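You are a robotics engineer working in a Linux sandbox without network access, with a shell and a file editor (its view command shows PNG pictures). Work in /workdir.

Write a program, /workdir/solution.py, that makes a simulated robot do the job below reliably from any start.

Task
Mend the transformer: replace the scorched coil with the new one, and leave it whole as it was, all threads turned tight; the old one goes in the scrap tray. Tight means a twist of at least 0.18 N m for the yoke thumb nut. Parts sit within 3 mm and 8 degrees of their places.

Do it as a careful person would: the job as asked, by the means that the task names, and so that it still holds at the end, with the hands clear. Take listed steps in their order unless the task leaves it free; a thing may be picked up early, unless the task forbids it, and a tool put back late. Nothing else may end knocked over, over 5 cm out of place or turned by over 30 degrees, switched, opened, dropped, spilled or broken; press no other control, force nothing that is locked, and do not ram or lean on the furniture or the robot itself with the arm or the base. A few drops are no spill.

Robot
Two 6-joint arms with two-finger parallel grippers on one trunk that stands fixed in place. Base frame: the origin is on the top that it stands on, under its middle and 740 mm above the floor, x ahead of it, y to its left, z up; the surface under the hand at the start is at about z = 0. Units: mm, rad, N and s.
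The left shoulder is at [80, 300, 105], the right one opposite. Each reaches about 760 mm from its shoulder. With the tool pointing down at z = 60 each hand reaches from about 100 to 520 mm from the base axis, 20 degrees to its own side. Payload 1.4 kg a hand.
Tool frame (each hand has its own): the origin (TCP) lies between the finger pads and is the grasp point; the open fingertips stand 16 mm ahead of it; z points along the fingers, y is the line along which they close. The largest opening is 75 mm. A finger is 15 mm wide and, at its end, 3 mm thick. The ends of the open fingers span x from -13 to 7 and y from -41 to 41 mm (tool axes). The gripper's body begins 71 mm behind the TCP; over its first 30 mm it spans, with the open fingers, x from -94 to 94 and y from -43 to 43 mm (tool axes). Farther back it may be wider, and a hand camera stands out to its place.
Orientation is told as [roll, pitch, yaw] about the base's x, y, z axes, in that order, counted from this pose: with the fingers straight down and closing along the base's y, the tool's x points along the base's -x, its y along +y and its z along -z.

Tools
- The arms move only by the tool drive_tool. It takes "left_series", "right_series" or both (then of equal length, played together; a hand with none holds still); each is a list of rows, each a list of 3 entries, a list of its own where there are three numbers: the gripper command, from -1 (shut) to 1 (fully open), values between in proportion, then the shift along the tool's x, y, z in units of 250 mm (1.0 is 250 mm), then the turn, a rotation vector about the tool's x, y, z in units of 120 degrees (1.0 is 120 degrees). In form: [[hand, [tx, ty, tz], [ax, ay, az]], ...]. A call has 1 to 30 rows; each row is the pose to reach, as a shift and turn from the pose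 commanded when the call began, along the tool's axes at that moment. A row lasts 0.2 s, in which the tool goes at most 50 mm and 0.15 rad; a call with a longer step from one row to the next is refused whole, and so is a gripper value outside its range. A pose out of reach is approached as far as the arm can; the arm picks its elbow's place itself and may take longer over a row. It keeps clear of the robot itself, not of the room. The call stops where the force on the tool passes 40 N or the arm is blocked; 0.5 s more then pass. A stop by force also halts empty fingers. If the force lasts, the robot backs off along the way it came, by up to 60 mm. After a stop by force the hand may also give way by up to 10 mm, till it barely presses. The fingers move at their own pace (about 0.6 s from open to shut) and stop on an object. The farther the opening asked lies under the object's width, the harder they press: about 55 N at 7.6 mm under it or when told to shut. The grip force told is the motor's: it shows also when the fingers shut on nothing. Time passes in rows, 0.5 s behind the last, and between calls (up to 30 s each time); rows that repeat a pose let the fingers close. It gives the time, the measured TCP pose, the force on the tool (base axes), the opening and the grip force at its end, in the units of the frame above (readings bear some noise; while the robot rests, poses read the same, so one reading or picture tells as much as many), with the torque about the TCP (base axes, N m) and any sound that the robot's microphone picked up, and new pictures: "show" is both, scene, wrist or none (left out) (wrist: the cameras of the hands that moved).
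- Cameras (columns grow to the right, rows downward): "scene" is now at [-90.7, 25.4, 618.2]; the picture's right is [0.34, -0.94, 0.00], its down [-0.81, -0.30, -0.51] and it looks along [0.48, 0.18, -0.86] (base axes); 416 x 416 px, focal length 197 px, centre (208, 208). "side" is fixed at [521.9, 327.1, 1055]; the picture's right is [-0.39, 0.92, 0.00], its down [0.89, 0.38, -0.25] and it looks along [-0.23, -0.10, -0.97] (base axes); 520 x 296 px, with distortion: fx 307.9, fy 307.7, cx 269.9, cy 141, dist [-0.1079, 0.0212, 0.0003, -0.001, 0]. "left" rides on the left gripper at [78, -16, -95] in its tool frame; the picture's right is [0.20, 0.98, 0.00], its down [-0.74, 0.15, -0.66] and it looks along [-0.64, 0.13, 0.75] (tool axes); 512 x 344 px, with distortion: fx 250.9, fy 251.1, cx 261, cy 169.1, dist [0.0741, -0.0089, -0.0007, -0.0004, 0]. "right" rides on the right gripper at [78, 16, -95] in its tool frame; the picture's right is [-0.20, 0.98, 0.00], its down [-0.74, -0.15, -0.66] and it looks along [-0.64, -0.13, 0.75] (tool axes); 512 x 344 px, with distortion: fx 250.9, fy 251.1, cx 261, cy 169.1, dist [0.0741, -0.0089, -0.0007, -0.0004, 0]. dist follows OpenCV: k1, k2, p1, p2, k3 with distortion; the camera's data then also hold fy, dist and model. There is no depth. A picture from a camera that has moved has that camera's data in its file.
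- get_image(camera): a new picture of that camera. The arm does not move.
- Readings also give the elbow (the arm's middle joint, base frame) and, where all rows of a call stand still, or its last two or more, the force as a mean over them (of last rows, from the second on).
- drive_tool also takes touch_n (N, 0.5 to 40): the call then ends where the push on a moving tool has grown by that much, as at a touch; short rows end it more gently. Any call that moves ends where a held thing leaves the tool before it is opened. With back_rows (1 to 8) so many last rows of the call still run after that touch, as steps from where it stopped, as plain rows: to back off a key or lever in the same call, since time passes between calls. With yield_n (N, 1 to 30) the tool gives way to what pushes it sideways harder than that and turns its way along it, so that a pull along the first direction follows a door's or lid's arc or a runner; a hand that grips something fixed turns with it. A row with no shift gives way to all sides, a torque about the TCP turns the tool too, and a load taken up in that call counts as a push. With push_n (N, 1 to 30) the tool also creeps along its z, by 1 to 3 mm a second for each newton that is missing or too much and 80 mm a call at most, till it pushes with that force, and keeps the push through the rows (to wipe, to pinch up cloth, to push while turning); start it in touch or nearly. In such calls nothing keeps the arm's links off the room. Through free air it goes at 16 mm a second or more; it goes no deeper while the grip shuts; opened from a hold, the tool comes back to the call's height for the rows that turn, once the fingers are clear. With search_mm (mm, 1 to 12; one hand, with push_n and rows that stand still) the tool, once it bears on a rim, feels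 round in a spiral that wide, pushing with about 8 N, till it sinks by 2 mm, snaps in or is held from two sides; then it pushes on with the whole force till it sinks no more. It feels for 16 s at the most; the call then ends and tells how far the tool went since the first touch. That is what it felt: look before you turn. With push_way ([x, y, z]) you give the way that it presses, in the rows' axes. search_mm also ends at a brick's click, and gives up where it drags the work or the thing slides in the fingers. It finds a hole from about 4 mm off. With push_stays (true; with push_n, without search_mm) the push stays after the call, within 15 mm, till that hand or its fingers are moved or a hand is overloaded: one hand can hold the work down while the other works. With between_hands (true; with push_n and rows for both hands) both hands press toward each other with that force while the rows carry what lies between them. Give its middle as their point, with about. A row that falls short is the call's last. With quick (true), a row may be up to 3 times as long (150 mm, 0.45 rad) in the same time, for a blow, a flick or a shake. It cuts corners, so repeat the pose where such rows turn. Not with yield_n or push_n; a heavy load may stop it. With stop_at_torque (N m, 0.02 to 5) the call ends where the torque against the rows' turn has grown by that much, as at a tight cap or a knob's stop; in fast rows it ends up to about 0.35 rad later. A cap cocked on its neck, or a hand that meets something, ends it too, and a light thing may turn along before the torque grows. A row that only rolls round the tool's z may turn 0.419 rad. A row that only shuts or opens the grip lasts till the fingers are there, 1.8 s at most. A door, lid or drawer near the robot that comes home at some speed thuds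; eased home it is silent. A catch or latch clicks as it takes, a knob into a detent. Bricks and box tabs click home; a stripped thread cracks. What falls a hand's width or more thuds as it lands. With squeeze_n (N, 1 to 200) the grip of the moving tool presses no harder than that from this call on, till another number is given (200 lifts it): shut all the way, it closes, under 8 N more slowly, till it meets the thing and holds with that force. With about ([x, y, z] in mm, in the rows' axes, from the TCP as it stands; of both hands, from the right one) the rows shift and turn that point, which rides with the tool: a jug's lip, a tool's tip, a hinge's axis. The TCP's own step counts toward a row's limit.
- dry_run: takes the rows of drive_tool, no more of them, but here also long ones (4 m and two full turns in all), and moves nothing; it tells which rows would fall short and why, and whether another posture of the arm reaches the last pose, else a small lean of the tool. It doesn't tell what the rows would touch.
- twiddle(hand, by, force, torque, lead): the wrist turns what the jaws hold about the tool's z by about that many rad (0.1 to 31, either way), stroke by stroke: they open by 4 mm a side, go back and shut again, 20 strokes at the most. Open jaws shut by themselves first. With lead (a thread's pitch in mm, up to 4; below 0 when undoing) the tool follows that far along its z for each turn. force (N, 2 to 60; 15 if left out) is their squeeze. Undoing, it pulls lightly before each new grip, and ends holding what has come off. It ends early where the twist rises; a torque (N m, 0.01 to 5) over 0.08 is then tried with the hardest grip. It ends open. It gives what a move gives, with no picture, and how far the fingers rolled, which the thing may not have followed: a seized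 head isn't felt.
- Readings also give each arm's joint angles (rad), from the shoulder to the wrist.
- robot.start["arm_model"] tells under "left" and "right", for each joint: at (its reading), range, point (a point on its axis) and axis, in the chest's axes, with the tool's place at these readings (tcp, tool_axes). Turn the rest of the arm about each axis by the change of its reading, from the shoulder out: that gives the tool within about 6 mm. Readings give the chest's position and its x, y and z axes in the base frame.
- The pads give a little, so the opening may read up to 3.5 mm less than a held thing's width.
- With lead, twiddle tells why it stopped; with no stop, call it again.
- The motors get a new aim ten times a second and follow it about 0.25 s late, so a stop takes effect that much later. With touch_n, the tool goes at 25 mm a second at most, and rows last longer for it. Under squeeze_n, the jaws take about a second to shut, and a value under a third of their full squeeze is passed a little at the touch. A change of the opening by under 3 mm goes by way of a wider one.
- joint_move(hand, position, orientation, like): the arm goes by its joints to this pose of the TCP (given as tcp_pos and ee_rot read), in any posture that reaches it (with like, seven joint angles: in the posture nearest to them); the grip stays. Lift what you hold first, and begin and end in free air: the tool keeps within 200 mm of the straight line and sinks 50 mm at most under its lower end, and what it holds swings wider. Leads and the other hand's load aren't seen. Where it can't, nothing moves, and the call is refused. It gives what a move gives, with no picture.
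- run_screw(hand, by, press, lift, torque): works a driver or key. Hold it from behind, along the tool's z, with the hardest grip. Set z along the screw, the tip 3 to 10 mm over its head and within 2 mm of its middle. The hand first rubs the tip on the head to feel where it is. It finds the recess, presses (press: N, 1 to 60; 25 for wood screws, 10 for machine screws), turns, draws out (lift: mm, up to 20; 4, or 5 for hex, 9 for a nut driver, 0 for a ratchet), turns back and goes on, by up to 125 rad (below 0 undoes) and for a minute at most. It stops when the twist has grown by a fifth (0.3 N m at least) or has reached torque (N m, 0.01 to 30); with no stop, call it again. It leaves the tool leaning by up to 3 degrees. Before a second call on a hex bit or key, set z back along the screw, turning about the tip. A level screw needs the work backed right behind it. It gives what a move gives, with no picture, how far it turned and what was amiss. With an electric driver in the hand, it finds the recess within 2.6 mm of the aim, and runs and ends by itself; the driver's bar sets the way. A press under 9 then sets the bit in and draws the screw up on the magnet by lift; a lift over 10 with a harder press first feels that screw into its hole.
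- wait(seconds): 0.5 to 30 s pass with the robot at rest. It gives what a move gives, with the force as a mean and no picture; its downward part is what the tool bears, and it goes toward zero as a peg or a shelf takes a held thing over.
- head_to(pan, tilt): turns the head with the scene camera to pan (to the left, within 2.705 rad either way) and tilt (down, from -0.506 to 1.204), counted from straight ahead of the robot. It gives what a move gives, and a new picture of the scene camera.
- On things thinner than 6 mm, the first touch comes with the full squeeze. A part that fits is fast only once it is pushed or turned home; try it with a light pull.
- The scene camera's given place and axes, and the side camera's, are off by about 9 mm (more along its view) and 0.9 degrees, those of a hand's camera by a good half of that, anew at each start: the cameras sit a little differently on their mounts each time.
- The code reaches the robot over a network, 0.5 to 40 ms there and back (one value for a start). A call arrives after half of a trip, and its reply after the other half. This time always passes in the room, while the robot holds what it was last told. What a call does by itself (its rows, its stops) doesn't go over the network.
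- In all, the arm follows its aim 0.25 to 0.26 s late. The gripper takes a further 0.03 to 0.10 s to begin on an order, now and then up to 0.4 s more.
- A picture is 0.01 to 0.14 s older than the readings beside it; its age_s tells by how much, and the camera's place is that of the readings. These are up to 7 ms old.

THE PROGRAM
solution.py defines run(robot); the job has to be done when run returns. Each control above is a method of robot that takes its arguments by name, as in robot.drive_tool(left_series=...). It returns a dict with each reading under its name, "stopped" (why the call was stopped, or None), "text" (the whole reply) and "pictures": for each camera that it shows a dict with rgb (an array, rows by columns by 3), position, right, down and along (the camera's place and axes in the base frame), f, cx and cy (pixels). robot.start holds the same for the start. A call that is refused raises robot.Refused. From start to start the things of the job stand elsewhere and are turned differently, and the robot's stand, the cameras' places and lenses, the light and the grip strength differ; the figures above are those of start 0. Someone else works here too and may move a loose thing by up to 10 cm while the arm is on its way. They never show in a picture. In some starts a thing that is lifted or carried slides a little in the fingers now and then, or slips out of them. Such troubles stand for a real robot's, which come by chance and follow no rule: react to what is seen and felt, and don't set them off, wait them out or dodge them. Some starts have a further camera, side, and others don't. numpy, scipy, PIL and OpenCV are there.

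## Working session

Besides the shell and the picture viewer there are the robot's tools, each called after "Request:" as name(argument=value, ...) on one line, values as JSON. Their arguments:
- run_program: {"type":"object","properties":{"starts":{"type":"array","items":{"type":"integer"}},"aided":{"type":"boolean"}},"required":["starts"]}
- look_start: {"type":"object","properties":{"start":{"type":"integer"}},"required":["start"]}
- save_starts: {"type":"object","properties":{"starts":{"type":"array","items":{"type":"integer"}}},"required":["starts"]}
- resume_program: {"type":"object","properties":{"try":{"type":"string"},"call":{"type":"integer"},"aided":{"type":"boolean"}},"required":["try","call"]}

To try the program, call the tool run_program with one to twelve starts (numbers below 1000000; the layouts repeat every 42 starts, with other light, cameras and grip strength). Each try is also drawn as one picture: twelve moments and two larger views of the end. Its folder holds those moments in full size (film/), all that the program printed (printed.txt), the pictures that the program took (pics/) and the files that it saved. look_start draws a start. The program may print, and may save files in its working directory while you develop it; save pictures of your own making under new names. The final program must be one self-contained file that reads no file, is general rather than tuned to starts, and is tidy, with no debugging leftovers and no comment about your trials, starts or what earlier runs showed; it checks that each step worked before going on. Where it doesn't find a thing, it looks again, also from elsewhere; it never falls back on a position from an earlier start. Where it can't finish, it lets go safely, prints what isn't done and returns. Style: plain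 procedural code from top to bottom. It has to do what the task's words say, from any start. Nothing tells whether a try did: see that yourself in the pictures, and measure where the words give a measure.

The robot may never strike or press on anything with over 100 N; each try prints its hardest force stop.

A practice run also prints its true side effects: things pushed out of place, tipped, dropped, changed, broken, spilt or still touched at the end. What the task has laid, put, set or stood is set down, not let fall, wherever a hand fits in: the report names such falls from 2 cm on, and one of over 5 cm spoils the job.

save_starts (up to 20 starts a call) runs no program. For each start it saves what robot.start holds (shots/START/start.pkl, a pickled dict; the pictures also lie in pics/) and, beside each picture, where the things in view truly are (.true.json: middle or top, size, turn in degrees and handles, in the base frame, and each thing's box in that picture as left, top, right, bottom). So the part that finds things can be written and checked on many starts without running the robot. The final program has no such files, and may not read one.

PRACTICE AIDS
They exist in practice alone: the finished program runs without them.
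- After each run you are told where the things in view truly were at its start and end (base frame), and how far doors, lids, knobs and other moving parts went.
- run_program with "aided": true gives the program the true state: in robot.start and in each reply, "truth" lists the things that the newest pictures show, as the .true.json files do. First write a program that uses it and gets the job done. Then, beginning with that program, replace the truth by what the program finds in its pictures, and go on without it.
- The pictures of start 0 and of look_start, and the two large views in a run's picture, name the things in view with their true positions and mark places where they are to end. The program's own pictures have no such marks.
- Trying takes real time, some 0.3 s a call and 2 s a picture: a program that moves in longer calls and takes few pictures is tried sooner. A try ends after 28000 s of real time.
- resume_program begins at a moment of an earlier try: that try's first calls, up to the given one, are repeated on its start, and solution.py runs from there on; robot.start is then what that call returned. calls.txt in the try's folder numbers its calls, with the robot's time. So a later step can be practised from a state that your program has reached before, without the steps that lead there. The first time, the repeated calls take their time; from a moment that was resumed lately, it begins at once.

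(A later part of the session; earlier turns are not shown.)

```bash
cd /workdir && cat src/h_work.py
```

```text
# ---------------------------------------------------------------- turning the nuts

TIGHT, FIRM = 0.36, 0.5  # the twist that a nut needs and the one it is turned to: N m as read, with the friction


def approach(things, arm, part, grasp):
    """Bring the open fingers round a part, looking at it on the way."""
    planned = place_of(things, part)
    hand, arm["grip"] = planned @ grasp, opening(part) / 37.5 - 1
    travel(arm, aloft(arm, backed(hand, np.clip(SAFE_HEIGHT - hand[2, 3], 0, 70 if part["fallen"] else 130))))
    near = part["body"]["size"][2] + 24 - part["grip"] + 8 * part["fallen"]
    for length, doubt in [(70, 2)] * part["fallen"] + [(near, 2 if part["fallen"] else 2.5), (0, 1), (0, 1)]:
        watch(things, arm, part, doubt)
        if apart(place_of(things, part), planned) > 40:
            raise Setback(f"the {part['name']} has been moved")
        alike = turnings(place_of(things, part), 180 if "thread" in part and part["fallen"] else part["turns"])
        place = max(alike, key=lambda turned: turned[:3, 0] @ planned[:3, 0])
        if not mounted(part):
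            part["place"] = place
        move(arm, backed(place @ grasp, length) if part["fallen"] else lifted(place @ grasp, length))


def check_grip(things, arm, part):
    if arm["gap"] < part["width"] - 10:
        part.update(place=place_of(things, part), rise=None, missing=True, fallen=True)
    if not -5.5 < arm["gap"] - part["width"] < 3:
        raise Setback(f"the fingers have missed the {part['name']}")


def seize(things, arm, part):
    set_gap(arm, 0)
    check_grip(things, arm, part)


def stroke(things, arm, nut, yaws, rises, tilt, gap, spin=0.37, **options):
    """Set the fingers to `gap`, then turn the hand about a nut's stud."""
    seat = things["transformer"]["place"] @ nut["seat"]
    count = max(1, int(np.ceil(abs(yaws[1] - yaws[0]) / spin)))
    postures = [posture(arm, eased(arm, seat @ gripping(nut["grip"] + rise, yaw, tilt)))[0]
                for yaw, rise in np.linspace(*zip(yaws, rises), count + 1)[1:]]
    drive(arm, [arm["aim"]] + lead(arm, postures), gap, quick=True, **options)
    if gap == 0:
        check_grip(things, arm, nut)
    if arm["stopped"] and "stop_at_torque" not in options:
        raise Setback(f"the {nut['name']} doesn't turn: {arm['stopped']}")


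def comes_free(arm, hand):
    """Pull lightly at the nut in the fingers, from the tool pose `hand`, and tell whether it comes along."""
    height = arm["pose"][2, 3]
    move(arm, lifted(hand, 8), 4, free=False)
    log('  pull', round(arm["pose"][2, 3] - height, 1))
    if arm["pose"][2, 3] - height > 4:
        return True
    move(arm, hand, 4, free=False)
    return False


def catches(arm):
    """Press the nut in the fingers down and turn it a little. Tells whether the thread then holds it."""
    axis = pose((arm["pose"] @ arm["load"]["in_hand"])[:3, 3])
    hands = [axis @ flat(0, 0, -4, -angle) @ inv(axis) @ arm["pose"] for angle in np.linspace(0, CATCH, 10)]
    follow(arm, [posture(arm, eased(arm, hand))[0] for hand in hands], free=False)
    log('  caught?', [t['foot_top_z'] for t in truth('yoke thumb nut')])
    return not comes_free(arm, arm["pose"])


def unscrew(things, arm, nut):
    """Turn a nut off its thread, slowly where it comes loose. Gives the grasp in which the fingers then hold it."""
    tilt, low, high = plan_strokes(things, arm, nut)
    grasp = gripping(nut["grip"], low, tilt)
    approach(things, arm, nut, grasp)
    seize(things, arm, nut)
    if nut["rise"] == THREAD and comes_free(arm, place_of(things, nut) @ grasp):
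        return grasp
    for count in range(int(3 * THREAD / LEAD / (high - low))):
        end = min(high, low + (THREAD - nut["rise"]) / LEAD + 1.2)
        rises, grasp = (nut["rise"], min(nut["rise"] + (end - low) * LEAD, THREAD)), gripping(nut["grip"], end, tilt)
        stroke(things, arm, nut, (low, end), rises, tilt, 0, 0.37 if rises[1] < THREAD - 0.1 else 0.15)
        nut["rise"] = rises[1]
        if nut["rise"] == THREAD and comes_free(arm, place_of(things, nut) @ grasp):
            return grasp
        if count % 4 == 0:
            watch(things, arm, nut)
        stroke(things, arm, nut, (end, low), (nut["rise"],) * 2, tilt, 42)
    raise Setback(f"the {nut['name']} doesn't come off")


def follow_nut(things, arm, nut):
    """Look at a nut that is being turned down, and note it if it has stayed higher than was reckoned."""
    view = watch(things, arm, nut)
    on = seen_on_seat(things, view, nut, nut["rise"])
    on = seen_on_seat(things, view, nut, THREAD) if on is None else on
    if on is not None and on[2, 3] > nut["rise"] + 1.8:
        nut["rise"] = min(THREAD, on[2, 3] - 0.5)


def turn_tight(things, arm, nut, yaw, tilt):
    """Turn a seated nut on in small steps till it is firm, or till three grips have only got it tight.
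    Tells whether it is tight."""
    for _ in range(3):
        watch(things, arm, nut)
        move(arm, place_of(things, nut) @ gripping(nut["grip"], yaw, tilt))
        seize(things, arm, nut)
        last, most = 0.0, 0.0
        for turned in np.arange(1, 19) * 0.035:
            stroke(things, arm, nut, (yaw, yaw - turned), (nut["rise"],) * 2, tilt, None, 1.0)
            last, most = arm["torque"][2], max(most, (last + arm["torque"][2]) / 2)
            log('  twist', last)
            if most > FIRM:
                log('TIGHT', most)
                return True
        log('TIGHT (not firm)' if most >= TIGHT else 'NOT TIGHT', most)
        stroke(things, arm, nut, (yaw - turned, yaw), (nut["rise"],) * 2, tilt, 42)
        if most < TIGHT:
            nut["rise"] -= turned * LEAD
            return False
    return True


def turn_down(things, arm, nut, least):
    """Turn a nut down its stud till it is tight or, by the count of its turns, at the rise `least`."""
    tilt, low, high = plan_strokes(things, arm, nut)
    approach(things, arm, nut, gripping(nut["grip"], high, tilt))
    for count in range(int(3 * THREAD / LEAD / (high - low))):
        end = max(low, high - (nut["rise"] - least) / LEAD)
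        rises = np.array([nut["rise"], nut["rise"] - (high - end) * LEAD])
        press = 3 if rises[0] > THREAD - PITCH else 0
        spin = 0.37 if 1.3 < rises[1] and rises[0] < THREAD - 0.3 else 0.135
        stroke(things, arm, nut, (high, end), rises - press, tilt, 0, spin, stop_at_torque=0.25)
        hand, midway, stopped = inv(place_of(things, nut)) @ arm["pose"], (end + high) / 2, arm["stopped"]
        yaw = midway + wrap(yaw_of(hand[:3, :3] @ DOWN_AXES) - midway)
        nut["rise"] -= (high - yaw) * LEAD
        log('  rise', round(nut["rise"], 2))
        if stopped:
            relax(arm)
        if count % 4 == 3 or stopped:
            follow_nut(things, arm, nut)
        if stopped and nut["rise"] > 2.5:
            stroke(things, arm, nut, (yaw, high), (nut["rise"],) * 2, tilt, 0)
            nut["rise"] += (high - yaw) * LEAD
            continue
        if nut["rise"] > least + 0.05:
            stroke(things, arm, nut, (yaw, high), (nut["rise"],) * 2, tilt, 42)
            nut["tight"] = bool(stopped) and turn_tight(things, arm, nut, high, tilt)
        if nut["tight"] or nut["rise"] <= least + 0.05:
            relax(arm)
            set_gap(arm, 45)
            move(arm, lifted(arm["pose"], 22), free=False)
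            return
    raise Setback(f"the {nut['name']} doesn't go down its thread")


# ---------------------------------------------------------------- taking and putting

def plan_pick(things, arm, part, where):
    """A grasp that suits `where` a part is to go. One that has toppled or lies cramped has to go to the bench first:
    then the roll at which it is to be set down there is given too."""
    if mounted(part):
        return plan_grasp(things, arm, part, where), None
    if lean_of(part["place"]) < 0.2 and (lies_free(things, part) or not part["fallen"]):
        grasp = plan_grasp(things, arm, part, where)
        hand = part["place"] @ grasp
        if scraping(surroundings(things, part), hand, opening(part)) < 2.5 and admitted(arm, lifted(hand, 35), hand):
            return grasp, None
    part["fallen"] = True
    return plan_rescue(things, arm, part)


def pick_up(things, arm, part, where):
    """Take a part from the bench or off the transformer."""
    roll, miss = None, np.zeros(3)
    if mounted(part) and "thread" in part:
        grasp = unscrew(things, arm, part)
    else:
        grasp, roll = plan_pick(things, arm, part, where)
        arm["tried"].append(place_of(things, part) @ grasp)
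        part["missing"] = part["fallen"]
        approach(things, arm, part, grasp)
        seize(things, arm, part)
        miss = (inv(arm["pose"]) @ place_of(things, part) @ grasp)[:3, 3] * (1, 0, 1)
    hand, seized = place_of(things, part) @ grasp, pose(miss) @ inv(grasp)
    if roll is None:
        stations = [lifted(hand, part["entry"] + 12 if mounted(part) else 25)]
    else:
        stations = [lifted(hand, 6), lifted(backed(hand, 70), 6)]
    arm["load"] = {"thing": part, "where": where if roll is None else "bench", "grasp": grasp, "roll": roll or 0.0,
                   "rescued": roll is not None, "seized": seized, "in_hand": seized, "sag": arm["sag"]}
    part.update(place=None, rise=None, missing=False, fallen=False)
    arm["tried"] = []
    for station in stations:
        move(arm, station, 5, free=False)
    update_map(arm, things)


def let_go(arm):
    """Open the fingers round a load that stands on something, and draw them clear of it."""
    load, arm["load"] = arm["load"], None
    part, arm["sag"], arm["tried"] = load["thing"], load["sag"], []
    part.update(place=arm["pose"] @ load["in_hand"], missing=True, fallen=True)
    relax(arm)
    set_gap(arm, part["width"] + (10 if load["rescued"] else 18))
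    way = -arm["pose"][:3, 2] if load["rescued"] else UP
    move(arm, pose(way * (part["body"]["size"][2] + 26 - part["grip"])) @ arm["pose"], free=False)


def set_down(things, arm, user):
    """Set the load down in the tray, or on a free place of the bench from which the arm `user` can take it."""
    load, tray = arm["load"], things["tray"]
    part, grasp = load["thing"], load["grasp"]
    place = best_goal(things, arm, part, "tray", grasp)[1] if load["where"] == "tray" else free_place(things, arm, user)
    arm["tried"].append(place @ grasp)
    travel(arm, aloft(arm, place @ grasp))
    if load["where"] == "tray":
        in_tray = inv(tray["place"]) @ place
        watch(things, arm, tray, 2.5)
        place = tray["place"] @ in_tray
    else:
        follow_load(things, arm, look(arm))
    hand = eased(arm, place @ inv(load["in_hand"]))
    hand = lifted(hand, lowest(part["body"], place) - lowest(part["body"], hand @ load["in_hand"]))
    travel(arm, eased(arm, lifted(hand, 60)))
    move(arm, lifted(hand, 20))
    touch_down(arm, hand)
    log('set down', part['name'], show(arm["pose"] @ load["in_hand"]), round(arm["pose"][2, 3] - hand[2, 3], 1))
    let_go(arm)
    if not load["rescued"]:
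        part.update(missing=False, fallen=False, place=flat(*part["place"][:3, 3], yaw_of(part["place"])))
        try:
            watch(things, arm, part, 1.5)
        finally:
            part["fallen"] = part["missing"]


def rub(arm, middle, shifts):
    follow(arm, [posture(arm, eased(arm, pose(shift) @ middle))[0] for shift in shifts], free=False)


def feel_round(arm, middle, reach, start):
    """Rub the load to and fro through the tool pose `middle`, each time in a new direction."""
    phases = np.linspace(0, 4 * np.pi, 29)[1:]
    rub(arm, middle, [heading(start + phase / 4) * reach * np.sin(phase) for phase in phases])


def work_in(arm):
    """Let the yoke bear with its own weight, and rub it about, so that it doesn't hang on the studs' shoulders."""
    middle, arm["sag"] = arm["pose"], arm["load"]["sag"]
    lines = [way * 8 * np.sin(phase) for way in middle[:3, :2].T for phase in np.linspace(0, 2 * np.pi, 15)[1:]]
    rub(arm, middle, lines + [heading(phase) * (10 - phase / 2) for phase in np.linspace(0, 20, 45)])


def try_seat(things, arm, attempt):
    """Lower the load onto its leg or its studs. Tells whether it sits there; if not, it is lifted off again."""
    load, core = arm["load"], things["transformer"]
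    part, entry = load["thing"], load["thing"]["entry"]
    seat = inv(core["place"]) @ best_goal(things, arm, part, "transformer", load["grasp"])[1]
    ends = np.outer((-1, 1), part["body"]["size"] * (1, 0, 0))

    def hand(height):
        return core["place"] @ lifted(seat, height) @ inv(load["in_hand"])

    def seen():
        """How far the load is beside its seat, and how far its higher end is above it."""
        watch(things, arm, core)
        on = inv(core["place"] @ seat) @ arm["pose"] @ load["in_hand"]
        return norm(on[:2, 3]), carry(on, ends)[:, 2].max()

    travel(arm, aloft(arm, hand(0)))
    watch(things, arm, core, 2.5)
    for height in (entry + 13, entry + 7):
        move(arm, hand(height))
        watch(things, arm, core)
    middle = hand(0)
    move(arm, hand(entry - 6), 2.5, free=False)
    middle[2, 3], (beside, above) = arm["pose"][2, 3], seen()
    for k, start in enumerate((0, 0.4, 0.2, 0.6)):
        if above < entry - 2.5 and k >= attempt:
            break
        log('FEEL', k)
        feel_round(arm, lifted(middle, -3 - k), 3.5 + k, start + attempt)
        beside, above = seen()
    if above < entry - 2.5 and beside < 3.5:
        touch_down(arm, hand(0))
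        if seen()[1] < 3 + 0.03 * ends[1, 0] and ("thread" not in part or catches(arm)):
            return True
    log('ATTEMPT FAILED', part['name'], attempt)
    move(arm, lifted(arm["pose"], hand(entry + 13)[2, 3] - arm["pose"][2, 3]), 5, free=False)
    arm["tried"].append(core["place"] @ seat @ load["grasp"])
    return False


def fit_on(things, arm):
    """Put the load on the transformer, with the hand turned another way after a miss."""
    load, part = arm["load"], arm["load"]["thing"]
    if not any(try_seat(things, arm, attempt) for attempt in range(3)):
        load["where"] = "bench"
        raise Setback(f"the {part['name']} doesn't go on")
    if part["name"] == "yoke":
        work_in(arm)
    let_go(arm)
    if not note_seated(things, arm, part, 1):
        raise Setback(f"the {part['name']} hasn't stayed on its seat")


# ---------------------------------------------------------------- the job

def lies_free(things, part):
    """Whether a part lies on the bench, clear of all other things."""
    return not mounted(part) and space_round(surroundings(things, part), part["body"], part["place"]) > 8


def is_at(things, part, where):
    if where == "transformer" or mounted(part):
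        return where == "transformer" and mounted(part)
    if where == "bench":
        return lies_free(things, part)
    middle = carry(inv(things["tray"]["place"]) @ part["place"], UP * part["middle"])
    return bool(np.all(np.abs(middle) < (55, 40, 37)))


def fallen_on_seat(things, arm, part, within_mm):
    """If a fallen part is this near to its seat, look whether it has come to rest on that."""
    if not part["fallen"]:
        return False
    seat = things["transformer"]["place"] @ part["seat"]
    if apart(part["place"], seat) > within_mm:
        return False
    travel(arm, aloft(arm, flat(*seat[:3, 3]) @ gripping(165 - seat[2, 3], azimuth(arm, seat))))
    return note_seated(things, arm, part, 2.5)


def find_again(things, arms, thing):
    """Find a thing that isn't where it was, if that is so."""
    if not thing["missing"] or fallen_on_seat(things, arms[0], thing, 50):
        return
    arm = min(arms, key=lambda arm: radius(arm, thing["place"]) - 200 * (arm is arms[0]) + 200 * (not arm["views"]))
    if arm is not arms[0]:
        withdraw(arms[0])
    if not pick_out(things, arm, thing, look_at(things, arm, thing["place"][:3, 3] * (1, 1, 0) + UP * 20)):
        withdraw(arm)
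        search(things, arms, thing)
    elif arm is not arms[0]:
        withdraw(arm)
    fallen_on_seat(things, arms[0], thing, 8)


def take(things, arms, part, where):
    """Pick a part up. One that lies awkwardly is first put in a handy place, by the arm that is nearer to it."""
    arm = arms[0]
    far = not mounted(part) and (radius(arm, part["place"]) > 420 or behind_trunk(arm, part["place"])
                                 or len(arm["tried"]) > 1)
    if far:
        arm = min(arms, key=lambda arm: radius(arm, part["place"]))
    if arm is not arms[0]:
        withdraw(arms[0])
        if arm["landmark"] != part["name"]:
            search(things, [arm], part)
        travel(arm, viewpoint(things, arm, part["place"][:3, 3], 0, False))
        watch(things, arm, part, 2.5)
    refresh(things, arm)
    pick_up(things, arm, part, "bench" if far else where)


def bring(things, arms, name, where):
    """Bring a part to the bench, the tray or the transformer."""
    part = things[name]
    for _ in range(8):
        if not any(arm["load"] for arm in arms):
            find_again(things, arms, part)
            if is_at(things, part, where):
                return
            take(things, arms, part, where)
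        arm = arms[0] if arms[0]["load"] else arms[1]
        if arm["load"]["where"] == "transformer":
            fit_on(things, arm)
        else:
            set_down(things, arm, arms[0])
        if arm is not arms[0]:
            withdraw(arm)
        update_map(arms[0], things)
    raise Setback(f"the {name} doesn't get to the {where}")


def screw_on(things, arms, name):
    """Put a nut on and run it down to the yoke, but no farther: alone, it would only lever the yoke's far end up."""
    bring(things, arms, name, "transformer")
    turn_down(things, arms[0], things[name], 0.4)


def tighten(things, arms, name):
    """Turn a nut tight. If it isn't within a turn past its seat, it may have stayed higher than was reckoned."""
    nut = things[name]
    bring(things, arms, name, "transformer")
    nut.update(tight=False, rise=max(nut["rise"], -0.5))
    turn_down(things, arms[0], nut, -1.2)
    if not nut["tight"]:
        raise Setback(f"the {name} doesn't get tight")


def back_off(arm):
    """Take the strain off the arm, open its fingers if they are empty, and raise the hand if it is low."""
    if arm["adrift"]:
        renew_aim(arm)
    relax(arm)
    if not arm["load"]:
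        set_gap(arm, max(arm["gap"] + 18, 45))
    rise = min(60, SAFE_HEIGHT - underside(arm, arm["pose"]))
    if rise > 10:
        move(arm, lifted(arm["pose"], rise) if arm["load"] else backed(arm["pose"], rise), free=False)


def recover(arm, idle):
    """After a setback an arm backs off. It gives way if it hinders the other one, and is drawn back if it is idle."""
    hinders, arm["in_the_way"] = arm["in_the_way"], False
    if not arm["parked"]:
        back_off(arm)
    if hinders:
        give_way(arm)
    elif idle and not arm["parked"]:
        withdraw(arm)


def succeeds(action, *what):
    """Do something, and tell whether it went without a setback."""
    try:
        action(*what)
    except (Setback, np.linalg.LinAlgError) as setback:
        print(f"Setback: {setback}.")
        log('SETBACK', setback)
        return False
    return True


def persist(things, arms, step, *what):
    """Do a step, trying it again after a setback. Tells whether it is done."""
    for _ in range(8):
        log('STEP', step.__name__, what)
        if (all(succeeds(find_again, things, arms, things[name]) for name in ("transformer", "tray"))
                and succeeds(step, things, arms, *what)):
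            return True
        for arm in sorted(arms, key=lambda arm: not arm["in_the_way"]):
            succeeds(recover, arm, arm is not arms[0] and not arm["load"])
    return False


def clear_away(things, arm):
    """Set down whatever the hand still holds, and draw it back."""
    if arm["load"] or not arm["parked"]:
        back_off(arm)
        if arm["load"]:
            arm["load"]["where"] = "bench"
            set_down(things, arm, arm)
        withdraw(arm)


STEPS = [("find the things", survey),
         ("take the first nut off", bring, "first nut", "bench"),
         ("take the second nut off", bring, "second nut", "bench"),
         ("lift the yoke off", bring, "yoke", "bench"),
         ("put the scorched coil in the tray", bring, "old coil", "tray"),
         ("put the new coil on", bring, "new coil", "transformer"),
         ("put the yoke back", bring, "yoke", "transformer"),
         ("screw the first nut on", screw_on, "first nut"),
         ("screw the second nut on", screw_on, "second nut"),
         ("tighten the second nut", tighten, "second nut"),
         ("tighten the first nut", tighten, "first nut")]


def run(robot):
    things, arms = make_things(), make_arms(robot)
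    report = "The transformer is mended."
    for count, (_, *step) in enumerate(STEPS):
        if not persist(things, arms, *step):
            report = "Not done: " + "; ".join(title for title, *_ in STEPS[count:]) + "."
            break
        save(things, arms, count + 1)
    for arm in arms * 3:
        succeeds(clear_away, things, arm)
    print(report)
```

Request:
run_program(starts=[430,431,432,433,434,435,436,437,438,439,440,441])

```text
start 430: the program ran to its end; ended at 1124 s after 471 calls; force stops 0; side effects: none; picture: runs/053_start430/film.png
truly, at the start (base frame, mm): transformer core middle [343.0, 202.0, 57.0], turned -168.0 degrees; red transformer coil middle [381.0, 210.0, 55.0], turned -168.0 degrees; new coil middle [153.0, 22.0, 22.0], turned -43.0 degrees; core yoke middle [343.0, 202.0, 91.0], turned -168.0 degrees; yoke thumb nut middle [429.0, 221.0, 111.0], turned -168.0 degrees; yoke thumb nut middle [257.0, 183.0, 111.0], turned -168.0 degrees; scorched coil middle [305.0, 194.0, 55.0], turned -168.0 degrees; scrap tray top [488.0, 384.0, 4.0], turned -134.0 degrees; scrap tray middle [488.0, 384.0, 20.0], turned -134.0 degrees; marker pen middle [191.0, -417.0, 9.0], turned -155.0 degrees; leaflet middle [484.0, -53.0, 133.0], turned -136.0 degrees
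truly, at the end (base frame, mm): transformer core middle [343.0, 202.0, 57.0], turned -168.0 degrees; red transformer coil middle [381.0, 210.0, 55.0], turned -168.0 degrees; new coil middle [305.0, 194.0, 55.0], turned -78.0 degrees; core yoke middle [344.0, 202.0, 91.0], turned -168.0 degrees; yoke thumb nut middle [429.0, 221.0, 111.0], turned -153.0 degrees; yoke thumb nut middle [257.0, 183.0, 111.0], turned -180.0 degrees; scorched coil middle [478.0, 383.0, 26.0], turned 136.0 degrees; scrap tray top [488.0, 384.0, 4.0], turned -134.0 degrees; marker pen middle [191.0, -417.0, 9.0], turned -155.0 degrees; leaflet middle [484.0, -53.0, 133.0], turned -136.0 degrees; scrap tray middle [488.0, 384.0, 20.0], turned -134.0 degrees
Setback: the second nut slipped out of the fingers.
The transformer is mended.

start 431: the program ran to its end; ended at 913 s after 452 calls; force stops 0; side effects: none; picture: runs/053_start431/film.png
truly, at the start (base frame, mm): transformer core middle [388.0, -216.0, 57.0], turned -25.0 degrees; red transformer coil middle [352.0, -200.0, 55.0], turned -25.0 degrees; new coil middle [577.0, -428.0, 22.0], turned -70.0 degrees; core yoke middle [388.0, -216.0, 91.0], turned -25.0 degrees; yoke thumb nut middle [308.0, -179.0, 111.0], turned -25.0 degrees; yoke thumb nut middle [468.0, -253.0, 111.0], turned -25.0 degrees; scorched coil middle [423.0, -232.0, 55.0], turned -25.0 degrees; scrap tray top [194.0, -37.0, 4.0], turned -63.0 degrees; leaflet middle [584.0, -95.0, 133.0], turned -46.0 degrees; scrap tray middle [194.0, -37.0, 20.0], turned -63.0 degrees
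truly, at the end (base frame, mm): transformer core middle [388.0, -216.0, 57.0], turned -25.0 degrees; red transformer coil middle [352.0, -200.0, 55.0], turned -25.0 degrees; new coil middle [423.0, -233.0, 55.0], turned -115.0 degrees; core yoke middle [388.0, -217.0, 91.0], turned -25.0 degrees; yoke thumb nut middle [308.0, -179.0, 111.0], turned 51.0 degrees; yoke thumb nut middle [468.0, -253.0, 111.0], turned -18.0 degrees; scorched coil middle [186.0, -48.0, 26.0], turned 27.0 degrees; scrap tray top [194.0, -37.0, 4.0], turned -63.0 degrees; scrap tray middle [194.0, -37.0, 20.0], turned -63.0 degrees; leaflet middle [584.0, -95.0, 133.0], turned -46.0 degrees
Setback: the old coil slipped out of the fingers.
The transformer is mended.

start 432: the program ran to its end; ended at 826 s after 386 calls; force stops 0; side effects: none; picture: runs/053_start432/film.png
truly, at the start (base frame, mm): transformer core middle [186.0, 96.0, 57.0], turned -173.0 degrees; red transformer coil middle [224.0, 101.0, 55.0], turned -173.0 degrees; new coil middle [358.0, 146.0, 22.0], turned -30.0 degrees; core yoke middle [186.0, 96.0, 91.0], turned -173.0 degrees; yoke thumb nut middle [273.0, 107.0, 111.0], turned -173.0 degrees; yoke thumb nut middle [98.0, 84.0, 111.0], turned -173.0 degrees; scorched coil middle [147.0, 91.0, 55.0], turned -173.0 degrees; scrap tray top [213.0, 398.0, 4.0], turned -79.0 degrees; scrap tray middle [213.0, 398.0, 20.0], turned -79.0 degrees; marker pen middle [580.0, -410.0, 9.0], turned -110.0 degrees; leaflet middle [558.0, 50.0, 133.0], turned -90.0 degrees
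truly, at the end (base frame, mm): transformer core middle [186.0, 96.0, 57.0], turned -173.0 degrees; red transformer coil middle [224.0, 101.0, 55.0], turned -173.0 degrees; new coil middle [147.0, 91.0, 55.0], turned -172.0 degrees; core yoke middle [186.0, 96.0, 91.0], turned -173.0 degrees; yoke thumb nut middle [273.0, 107.0, 111.0], turned 45.0 degrees; yoke thumb nut middle [98.0, 85.0, 111.0], turned -140.0 degrees; scorched coil middle [200.0, 399.0, 26.0], turned 101.0 degrees; scrap tray top [213.0, 398.0, 4.0], turned -79.0 degrees; scrap tray middle [213.0, 398.0, 20.0], turned -79.0 degrees; marker pen middle [580.0, -410.0, 9.0], turned -110.0 degrees; leaflet middle [558.0, 50.0, 133.0], turned -90.0 degrees
The transformer is mended.

start 433: the program ran to its end; ended at 878 s after 420 calls; force stops 0; side effects: none; picture: runs/053_start433/film.png
truly, at the start (base frame, mm): transformer core middle [297.0, 189.0, 57.0], turned 165.0 degrees; red transformer coil middle [334.0, 179.0, 55.0], turned 165.0 degrees; new coil middle [182.0, 71.0, 22.0], turned 130.0 degrees; core yoke middle [297.0, 189.0, 91.0], turned 165.0 degrees; yoke thumb nut middle [382.0, 167.0, 111.0], turned 165.0 degrees; yoke thumb nut middle [212.0, 211.0, 111.0], turned 165.0 degrees; scorched coil middle [259.0, 199.0, 55.0], turned 165.0 degrees; scrap tray top [520.0, 351.0, 4.0], turned -147.0 degrees; scrap tray middle [520.0, 351.0, 20.0], turned -147.0 degrees; marker pen middle [191.0, -417.0, 9.0], turned -155.0 degrees; leaflet middle [520.0, -39.0, 133.0], turned -136.0 degrees
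truly, at the end (base frame, mm): transformer core middle [297.0, 189.0, 57.0], turned 165.0 degrees; red transformer coil middle [335.0, 179.0, 55.0], turned 165.0 degrees; new coil middle [259.0, 199.0, 55.0], turned 165.0 degrees; core yoke middle [297.0, 189.0, 91.0], turned 166.0 degrees; yoke thumb nut middle [382.0, 167.0, 111.0], turned 140.0 degrees; yoke thumb nut middle [212.0, 212.0, 111.0], turned -64.0 degrees; scorched coil middle [512.0, 351.0, 26.0], turned -57.0 degrees; scrap tray top [520.0, 351.0, 4.0], turned -147.0 degrees; marker pen middle [191.0, -417.0, 9.0], turned -155.0 degrees; leaflet middle [520.0, -39.0, 133.0], turned -136.0 degrees; scrap tray middle [520.0, 351.0, 20.0], turned -147.0 degrees
Setback: the yoke isn't where it was.
The transformer is mended.

start 434: the program ran to its end; ended at 1025 s after 481 calls; force stops 0; side effects: none; picture: runs/053_start434/film.png
truly, at the start (base frame, mm): transformer core middle [430.0, 121.0, 57.0], turned -136.0 degrees; red transformer coil middle [458.0, 148.0, 55.0], turned -136.0 degrees; new coil middle [259.0, -93.0, 22.0], turned -171.0 degrees; core yoke middle [430.0, 121.0, 91.0], turned -136.0 degrees; yoke thumb nut middle [493.0, 182.0, 111.0], turned -136.0 degrees; yoke thumb nut middle [367.0, 59.0, 111.0], turned -136.0 degrees; scorched coil middle [402.0, 93.0, 55.0], turned -136.0 degrees; scrap tray top [260.0, 185.0, 4.0], turned -160.0 degrees; scrap tray middle [260.0, 185.0, 20.0], turned -160.0 degrees; marker pen middle [191.0, -417.0, 9.0], turned -155.0 degrees; leaflet middle [494.0, -108.0, 133.0], turned -136.0 degrees
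truly, at the end (base frame, mm): transformer core middle [430.0, 121.0, 57.0], turned -136.0 degrees; red transformer coil middle [458.0, 148.0, 55.0], turned -136.0 degrees; new coil middle [402.0, 93.0, 55.0], turned 44.0 degrees; core yoke middle [429.0, 121.0, 91.0], turned -135.0 degrees; yoke thumb nut middle [493.0, 182.0, 111.0], turned -95.0 degrees; yoke thumb nut middle [367.0, 59.0, 111.0], turned 171.0 degrees; scorched coil middle [247.0, 189.0, 26.0], turned 20.0 degrees; scrap tray top [260.0, 185.0, 4.0], turned -160.0 degrees; marker pen middle [191.0, -417.0, 9.0], turned -155.0 degrees; scrap tray middle [260.0, 185.0, 20.0], turned -160.0 degrees; leaflet middle [494.0, -108.0, 133.0], turned -136.0 degrees
Setback: the new coil isn't where it was.
The transformer is mended.

start 435: the program ran to its end; ended at 832 s after 374 calls; force stops 0; side effects: none; picture: runs/053_start435/film.png
truly, at the start (base frame, mm): transformer core middle [368.0, 131.0, 57.0], turned -92.0 degrees; red transformer coil middle [369.0, 170.0, 55.0], turned -92.0 degrees; new coil middle [226.0, 111.0, 22.0], turned -31.0 degrees; core yoke middle [368.0, 131.0, 91.0], turned -92.0 degrees; yoke thumb nut middle [370.0, 219.0, 111.0], turned -92.0 degrees; yoke thumb nut middle [366.0, 43.0, 111.0], turned -92.0 degrees; scorched coil middle [367.0, 92.0, 55.0], turned -92.0 degrees; scrap tray top [414.0, 381.0, 4.0], turned -109.0 degrees; scrap tray middle [414.0, 381.0, 20.0], turned -109.0 degrees; marker pen middle [580.0, -410.0, 9.0], turned -110.0 degrees; leaflet middle [548.0, 8.0, 133.0], turned -90.0 degrees
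truly, at the end (base frame, mm): transformer core middle [368.0, 131.0, 57.0], turned -92.0 degrees; red transformer coil middle [369.0, 170.0, 55.0], turned -92.0 degrees; new coil middle [367.0, 92.0, 55.0], turned -92.0 degrees; core yoke middle [367.0, 130.0, 91.0], turned -92.0 degrees; yoke thumb nut middle [370.0, 219.0, 111.0], turned 10.0 degrees; yoke thumb nut middle [365.0, 43.0, 111.0], turned -103.0 degrees; scorched coil middle [405.0, 378.0, 26.0], turned 70.0 degrees; scrap tray top [414.0, 381.0, 4.0], turned -109.0 degrees; marker pen middle [580.0, -410.0, 9.0], turned -110.0 degrees; scrap tray middle [414.0, 381.0, 20.0], turned -109.0 degrees; leaflet middle [548.0, 8.0, 133.0], turned -90.0 degrees
The transformer is mended.

start 436: the program ran to its end; ended at 924 s after 430 calls; force stops 0; side effects: none; picture: runs/053_start436/film.png
truly, at the start (base frame, mm): transformer core middle [223.0, 102.0, 57.0], turned -150.0 degrees; red transformer coil middle [257.0, 121.0, 55.0], turned -150.0 degrees; new coil middle [100.0, -103.0, 22.0], turned 117.0 degrees; core yoke middle [223.0, 102.0, 91.0], turned -150.0 degrees; yoke thumb nut middle [299.0, 145.0, 111.0], turned -150.0 degrees; yoke thumb nut middle [146.0, 58.0, 111.0], turned -150.0 degrees; scorched coil middle [189.0, 82.0, 55.0], turned -150.0 degrees; scrap tray top [540.0, 370.0, 4.0], turned -102.0 degrees; scrap tray middle [540.0, 370.0, 20.0], turned -102.0 degrees; leaflet middle [455.0, -18.0, 133.0], turned -137.0 degrees; marker pen middle [191.0, -417.0, 9.0], turned -155.0 degrees
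truly, at the end (base frame, mm): transformer core middle [223.0, 102.0, 57.0], turned -150.0 degrees; red transformer coil middle [257.0, 121.0, 55.0], turned -150.0 degrees; new coil middle [189.0, 83.0, 55.0], turned -61.0 degrees; core yoke middle [222.0, 101.0, 91.0], turned -150.0 degrees; yoke thumb nut middle [299.0, 146.0, 111.0], turned -18.0 degrees; yoke thumb nut middle [146.0, 58.0, 111.0], turned -136.0 degrees; scorched coil middle [531.0, 379.0, 26.0], turned 78.0 degrees; scrap tray top [540.0, 370.0, 4.0], turned -102.0 degrees; marker pen middle [191.0, -417.0, 9.0], turned -155.0 degrees; scrap tray middle [540.0, 370.0, 20.0], turned -102.0 degrees; leaflet middle [450.0, -17.0, 133.0], turned -139.0 degrees
The transformer is mended.

start 437: the program ran to its end; ended at 995 s after 447 calls; force stops 0; side effects: none; picture: runs/053_start437/film.png
truly, at the start (base frame, mm): transformer core middle [248.0, -223.0, 57.0], turned -96.0 degrees; red transformer coil middle [252.0, -184.0, 55.0], turned -96.0 degrees; new coil middle [230.0, -449.0, 22.0], turned 77.0 degrees; core yoke middle [248.0, -223.0, 91.0], turned -96.0 degrees; yoke thumb nut middle [257.0, -136.0, 111.0], turned -96.0 degrees; yoke thumb nut middle [239.0, -311.0, 111.0], turned -96.0 degrees; scorched coil middle [244.0, -262.0, 55.0], turned -96.0 degrees; scrap tray top [219.0, 147.0, 4.0], turned -93.0 degrees; leaflet middle [506.0, -296.0, 133.0], turned -93.0 degrees; scrap tray middle [219.0, 147.0, 20.0], turned -93.0 degrees; marker pen middle [530.0, -660.0, 9.0], turned -110.0 degrees
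truly, at the end (base frame, mm): transformer core middle [248.0, -223.0, 57.0], turned -96.0 degrees; red transformer coil middle [252.0, -184.0, 55.0], turned -96.0 degrees; new coil middle [245.0, -262.0, 55.0], turned -96.0 degrees; core yoke middle [248.0, -223.0, 91.0], turned -96.0 degrees; yoke thumb nut middle [257.0, -136.0, 111.0], turned -27.0 degrees; yoke thumb nut middle [239.0, -311.0, 111.0], turned -59.0 degrees; scorched coil middle [217.0, 143.0, 26.0], turned 146.0 degrees; scrap tray top [219.0, 147.0, 4.0], turned -93.0 degrees; scrap tray middle [219.0, 147.0, 20.0], turned -93.0 degrees; leaflet middle [506.0, -296.0, 133.0], turned -93.0 degrees
Setback: the right arm was stopped: it can't get there.
Setback: the yoke isn't where it was.
The transformer is mended.

start 438: the program ran to its end; ended at 816 s after 380 calls; force stops 0; side effects: none; picture: runs/053_start438/film.png
truly, at the start (base frame, mm): transformer core middle [250.0, 325.0, 57.0], turned -114.0 degrees; red transformer coil middle [266.0, 361.0, 55.0], turned -114.0 degrees; new coil middle [283.0, 128.0, 22.0], turned 46.0 degrees; core yoke middle [250.0, 325.0, 91.0], turned -114.0 degrees; yoke thumb nut middle [287.0, 406.0, 111.0], turned -114.0 degrees; yoke thumb nut middle [214.0, 245.0, 111.0], turned -114.0 degrees; scorched coil middle [234.0, 290.0, 55.0], turned -114.0 degrees; scrap tray top [390.0, 579.0, 4.0], turned -78.0 degrees; scrap tray middle [390.0, 579.0, 20.0], turned -78.0 degrees; marker pen middle [580.0, -210.0, 9.0], turned -110.0 degrees
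truly, at the end (base frame, mm): transformer core middle [250.0, 325.0, 57.0], turned -114.0 degrees; red transformer coil middle [266.0, 361.0, 55.0], turned -114.0 degrees; new coil middle [234.0, 290.0, 55.0], turned -24.0 degrees; core yoke middle [251.0, 326.0, 91.0], turned -114.0 degrees; yoke thumb nut middle [286.0, 406.0, 111.0], turned -84.0 degrees; yoke thumb nut middle [214.0, 245.0, 112.0], turned -72.0 degrees; scorched coil middle [385.0, 581.0, 26.0], turned 102.0 degrees; scrap tray top [390.0, 579.0, 4.0], turned -78.0 degrees; marker pen middle [580.0, -210.0, 9.0], turned -110.0 degrees; leaflet middle [521.0, 164.0, 133.0], turned -76.0 degrees; scrap tray middle [390.0, 579.0, 20.0], turned -78.0 degrees
The transformer is mended.

start 439: the program ran to its end; ended at 912 s after 433 calls; force stops 0; side effects: none; picture: runs/053_start439/film.png
truly, at the start (base frame, mm): transformer core middle [321.0, 113.0, 57.0], turned -36.0 degrees; red transformer coil middle [289.0, 136.0, 55.0], turned -36.0 degrees; new coil middle [262.0, -243.0, 22.0], turned 32.0 degrees; core yoke middle [321.0, 113.0, 91.0], turned -36.0 degrees; yoke thumb nut middle [249.0, 165.0, 111.0], turned -36.0 degrees; yoke thumb nut middle [392.0, 62.0, 111.0], turned -36.0 degrees; scorched coil middle [352.0, 91.0, 55.0], turned -36.0 degrees; scrap tray top [266.0, 338.0, 4.0], turned -86.0 degrees; scrap tray middle [266.0, 338.0, 20.0], turned -86.0 degrees; marker pen middle [580.0, -410.0, 9.0], turned -110.0 degrees; leaflet middle [560.0, -4.0, 133.0], turned -89.0 degrees
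truly, at the end (base frame, mm): transformer core middle [321.0, 113.0, 57.0], turned -36.0 degrees; red transformer coil middle [289.0, 136.0, 55.0], turned -36.0 degrees; new coil middle [352.0, 90.0, 55.0], turned 144.0 degrees; core yoke middle [321.0, 113.0, 91.0], turned -36.0 degrees; yoke thumb nut middle [249.0, 165.0, 111.0], turned 62.0 degrees; yoke thumb nut middle [392.0, 62.0, 111.0], turned -1.0 degrees; scorched coil middle [256.0, 337.0, 26.0], turned 94.0 degrees; scrap tray top [266.0, 339.0, 4.0], turned -86.0 degrees; scrap tray middle [266.0, 339.0, 20.0], turned -86.0 degrees; marker pen middle [580.0, -410.0, 9.0], turned -110.0 degrees
The transformer is mended.

start 440: the program ran to its end; ended at 814 s after 380 calls; force stops 0; side effects: none; picture: runs/053_start440/film.png
truly, at the start (base frame, mm): transformer core middle [314.0, 28.0, 57.0], turned -126.0 degrees; red transformer coil middle [337.0, 59.0, 55.0], turned -126.0 degrees; new coil middle [119.0, 82.0, 22.0], turned -114.0 degrees; core yoke middle [314.0, 28.0, 91.0], turned -126.0 degrees; yoke thumb nut middle [366.0, 99.0, 111.0], turned -126.0 degrees; yoke thumb nut middle [262.0, -43.0, 111.0], turned -126.0 degrees; scorched coil middle [291.0, -3.0, 55.0], turned -126.0 degrees; scrap tray top [448.0, 228.0, 4.0], turned -168.0 degrees; scrap tray middle [448.0, 228.0, 20.0], turned -168.0 degrees; marker pen middle [191.0, -417.0, 9.0], turned -155.0 degrees; leaflet middle [485.0, -101.0, 133.0], turned -131.0 degrees
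truly, at the end (base frame, mm): transformer core middle [314.0, 28.0, 57.0], turned -126.0 degrees; red transformer coil middle [337.0, 59.0, 55.0], turned -126.0 degrees; new coil middle [291.0, -3.0, 55.0], turned -37.0 degrees; core yoke middle [315.0, 28.0, 91.0], turned -127.0 degrees; yoke thumb nut middle [366.0, 99.0, 111.0], turned 6.0 degrees; yoke thumb nut middle [262.0, -43.0, 111.0], turned 3.0 degrees; scorched coil middle [440.0, 231.0, 26.0], turned 12.0 degrees; scrap tray top [448.0, 228.0, 4.0], turned -168.0 degrees; marker pen middle [191.0, -417.0, 9.0], turned -155.0 degrees; leaflet middle [485.0, -101.0, 133.0], turned -131.0 degrees; scrap tray middle [448.0, 228.0, 20.0], turned -168.0 degrees
The transformer is mended.

start 441: the program ran to its end; ended at 982 s after 448 calls; force stops 0; side effects: none; picture: runs/053_start441/film.png
truly, at the start (base frame, mm): transformer core middle [263.0, 160.0, 57.0], turned -91.0 degrees; red transformer coil middle [264.0, 199.0, 55.0], turned -91.0 degrees; new coil middle [17.0, -113.0, 22.0], turned -16.0 degrees; core yoke middle [263.0, 160.0, 91.0], turned -91.0 degrees; yoke thumb nut middle [264.0, 248.0, 111.0], turned -91.0 degrees; yoke thumb nut middle [262.0, 72.0, 111.0], turned -91.0 degrees; scorched coil middle [263.0, 121.0, 55.0], turned -91.0 degrees; scrap tray top [377.0, 351.0, 4.0], turned -140.0 degrees; scrap tray middle [377.0, 351.0, 20.0], turned -140.0 degrees; leaflet middle [426.0, -32.0, 133.0], turned -138.0 degrees
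truly, at the end (base frame, mm): transformer core middle [263.0, 160.0, 57.0], turned -91.0 degrees; red transformer coil middle [264.0, 199.0, 55.0], turned -91.0 degrees; new coil middle [262.0, 121.0, 55.0], turned 179.0 degrees; core yoke middle [263.0, 160.0, 91.0], turned -91.0 degrees; yoke thumb nut middle [264.0, 248.0, 111.0], turned 40.0 degrees; yoke thumb nut middle [262.0, 72.0, 111.0], turned 78.0 degrees; scorched coil middle [365.0, 354.0, 26.0], turned 70.0 degrees; scrap tray top [377.0, 351.0, 4.0], turned -140.0 degrees; marker pen middle [120.0, -417.0, 9.0], turned -155.0 degrees; scrap tray middle [377.0, 351.0, 20.0], turned -140.0 degrees; leaflet middle [437.0, -68.0, 133.0], turned -129.0 degrees
The transformer is mended.
```

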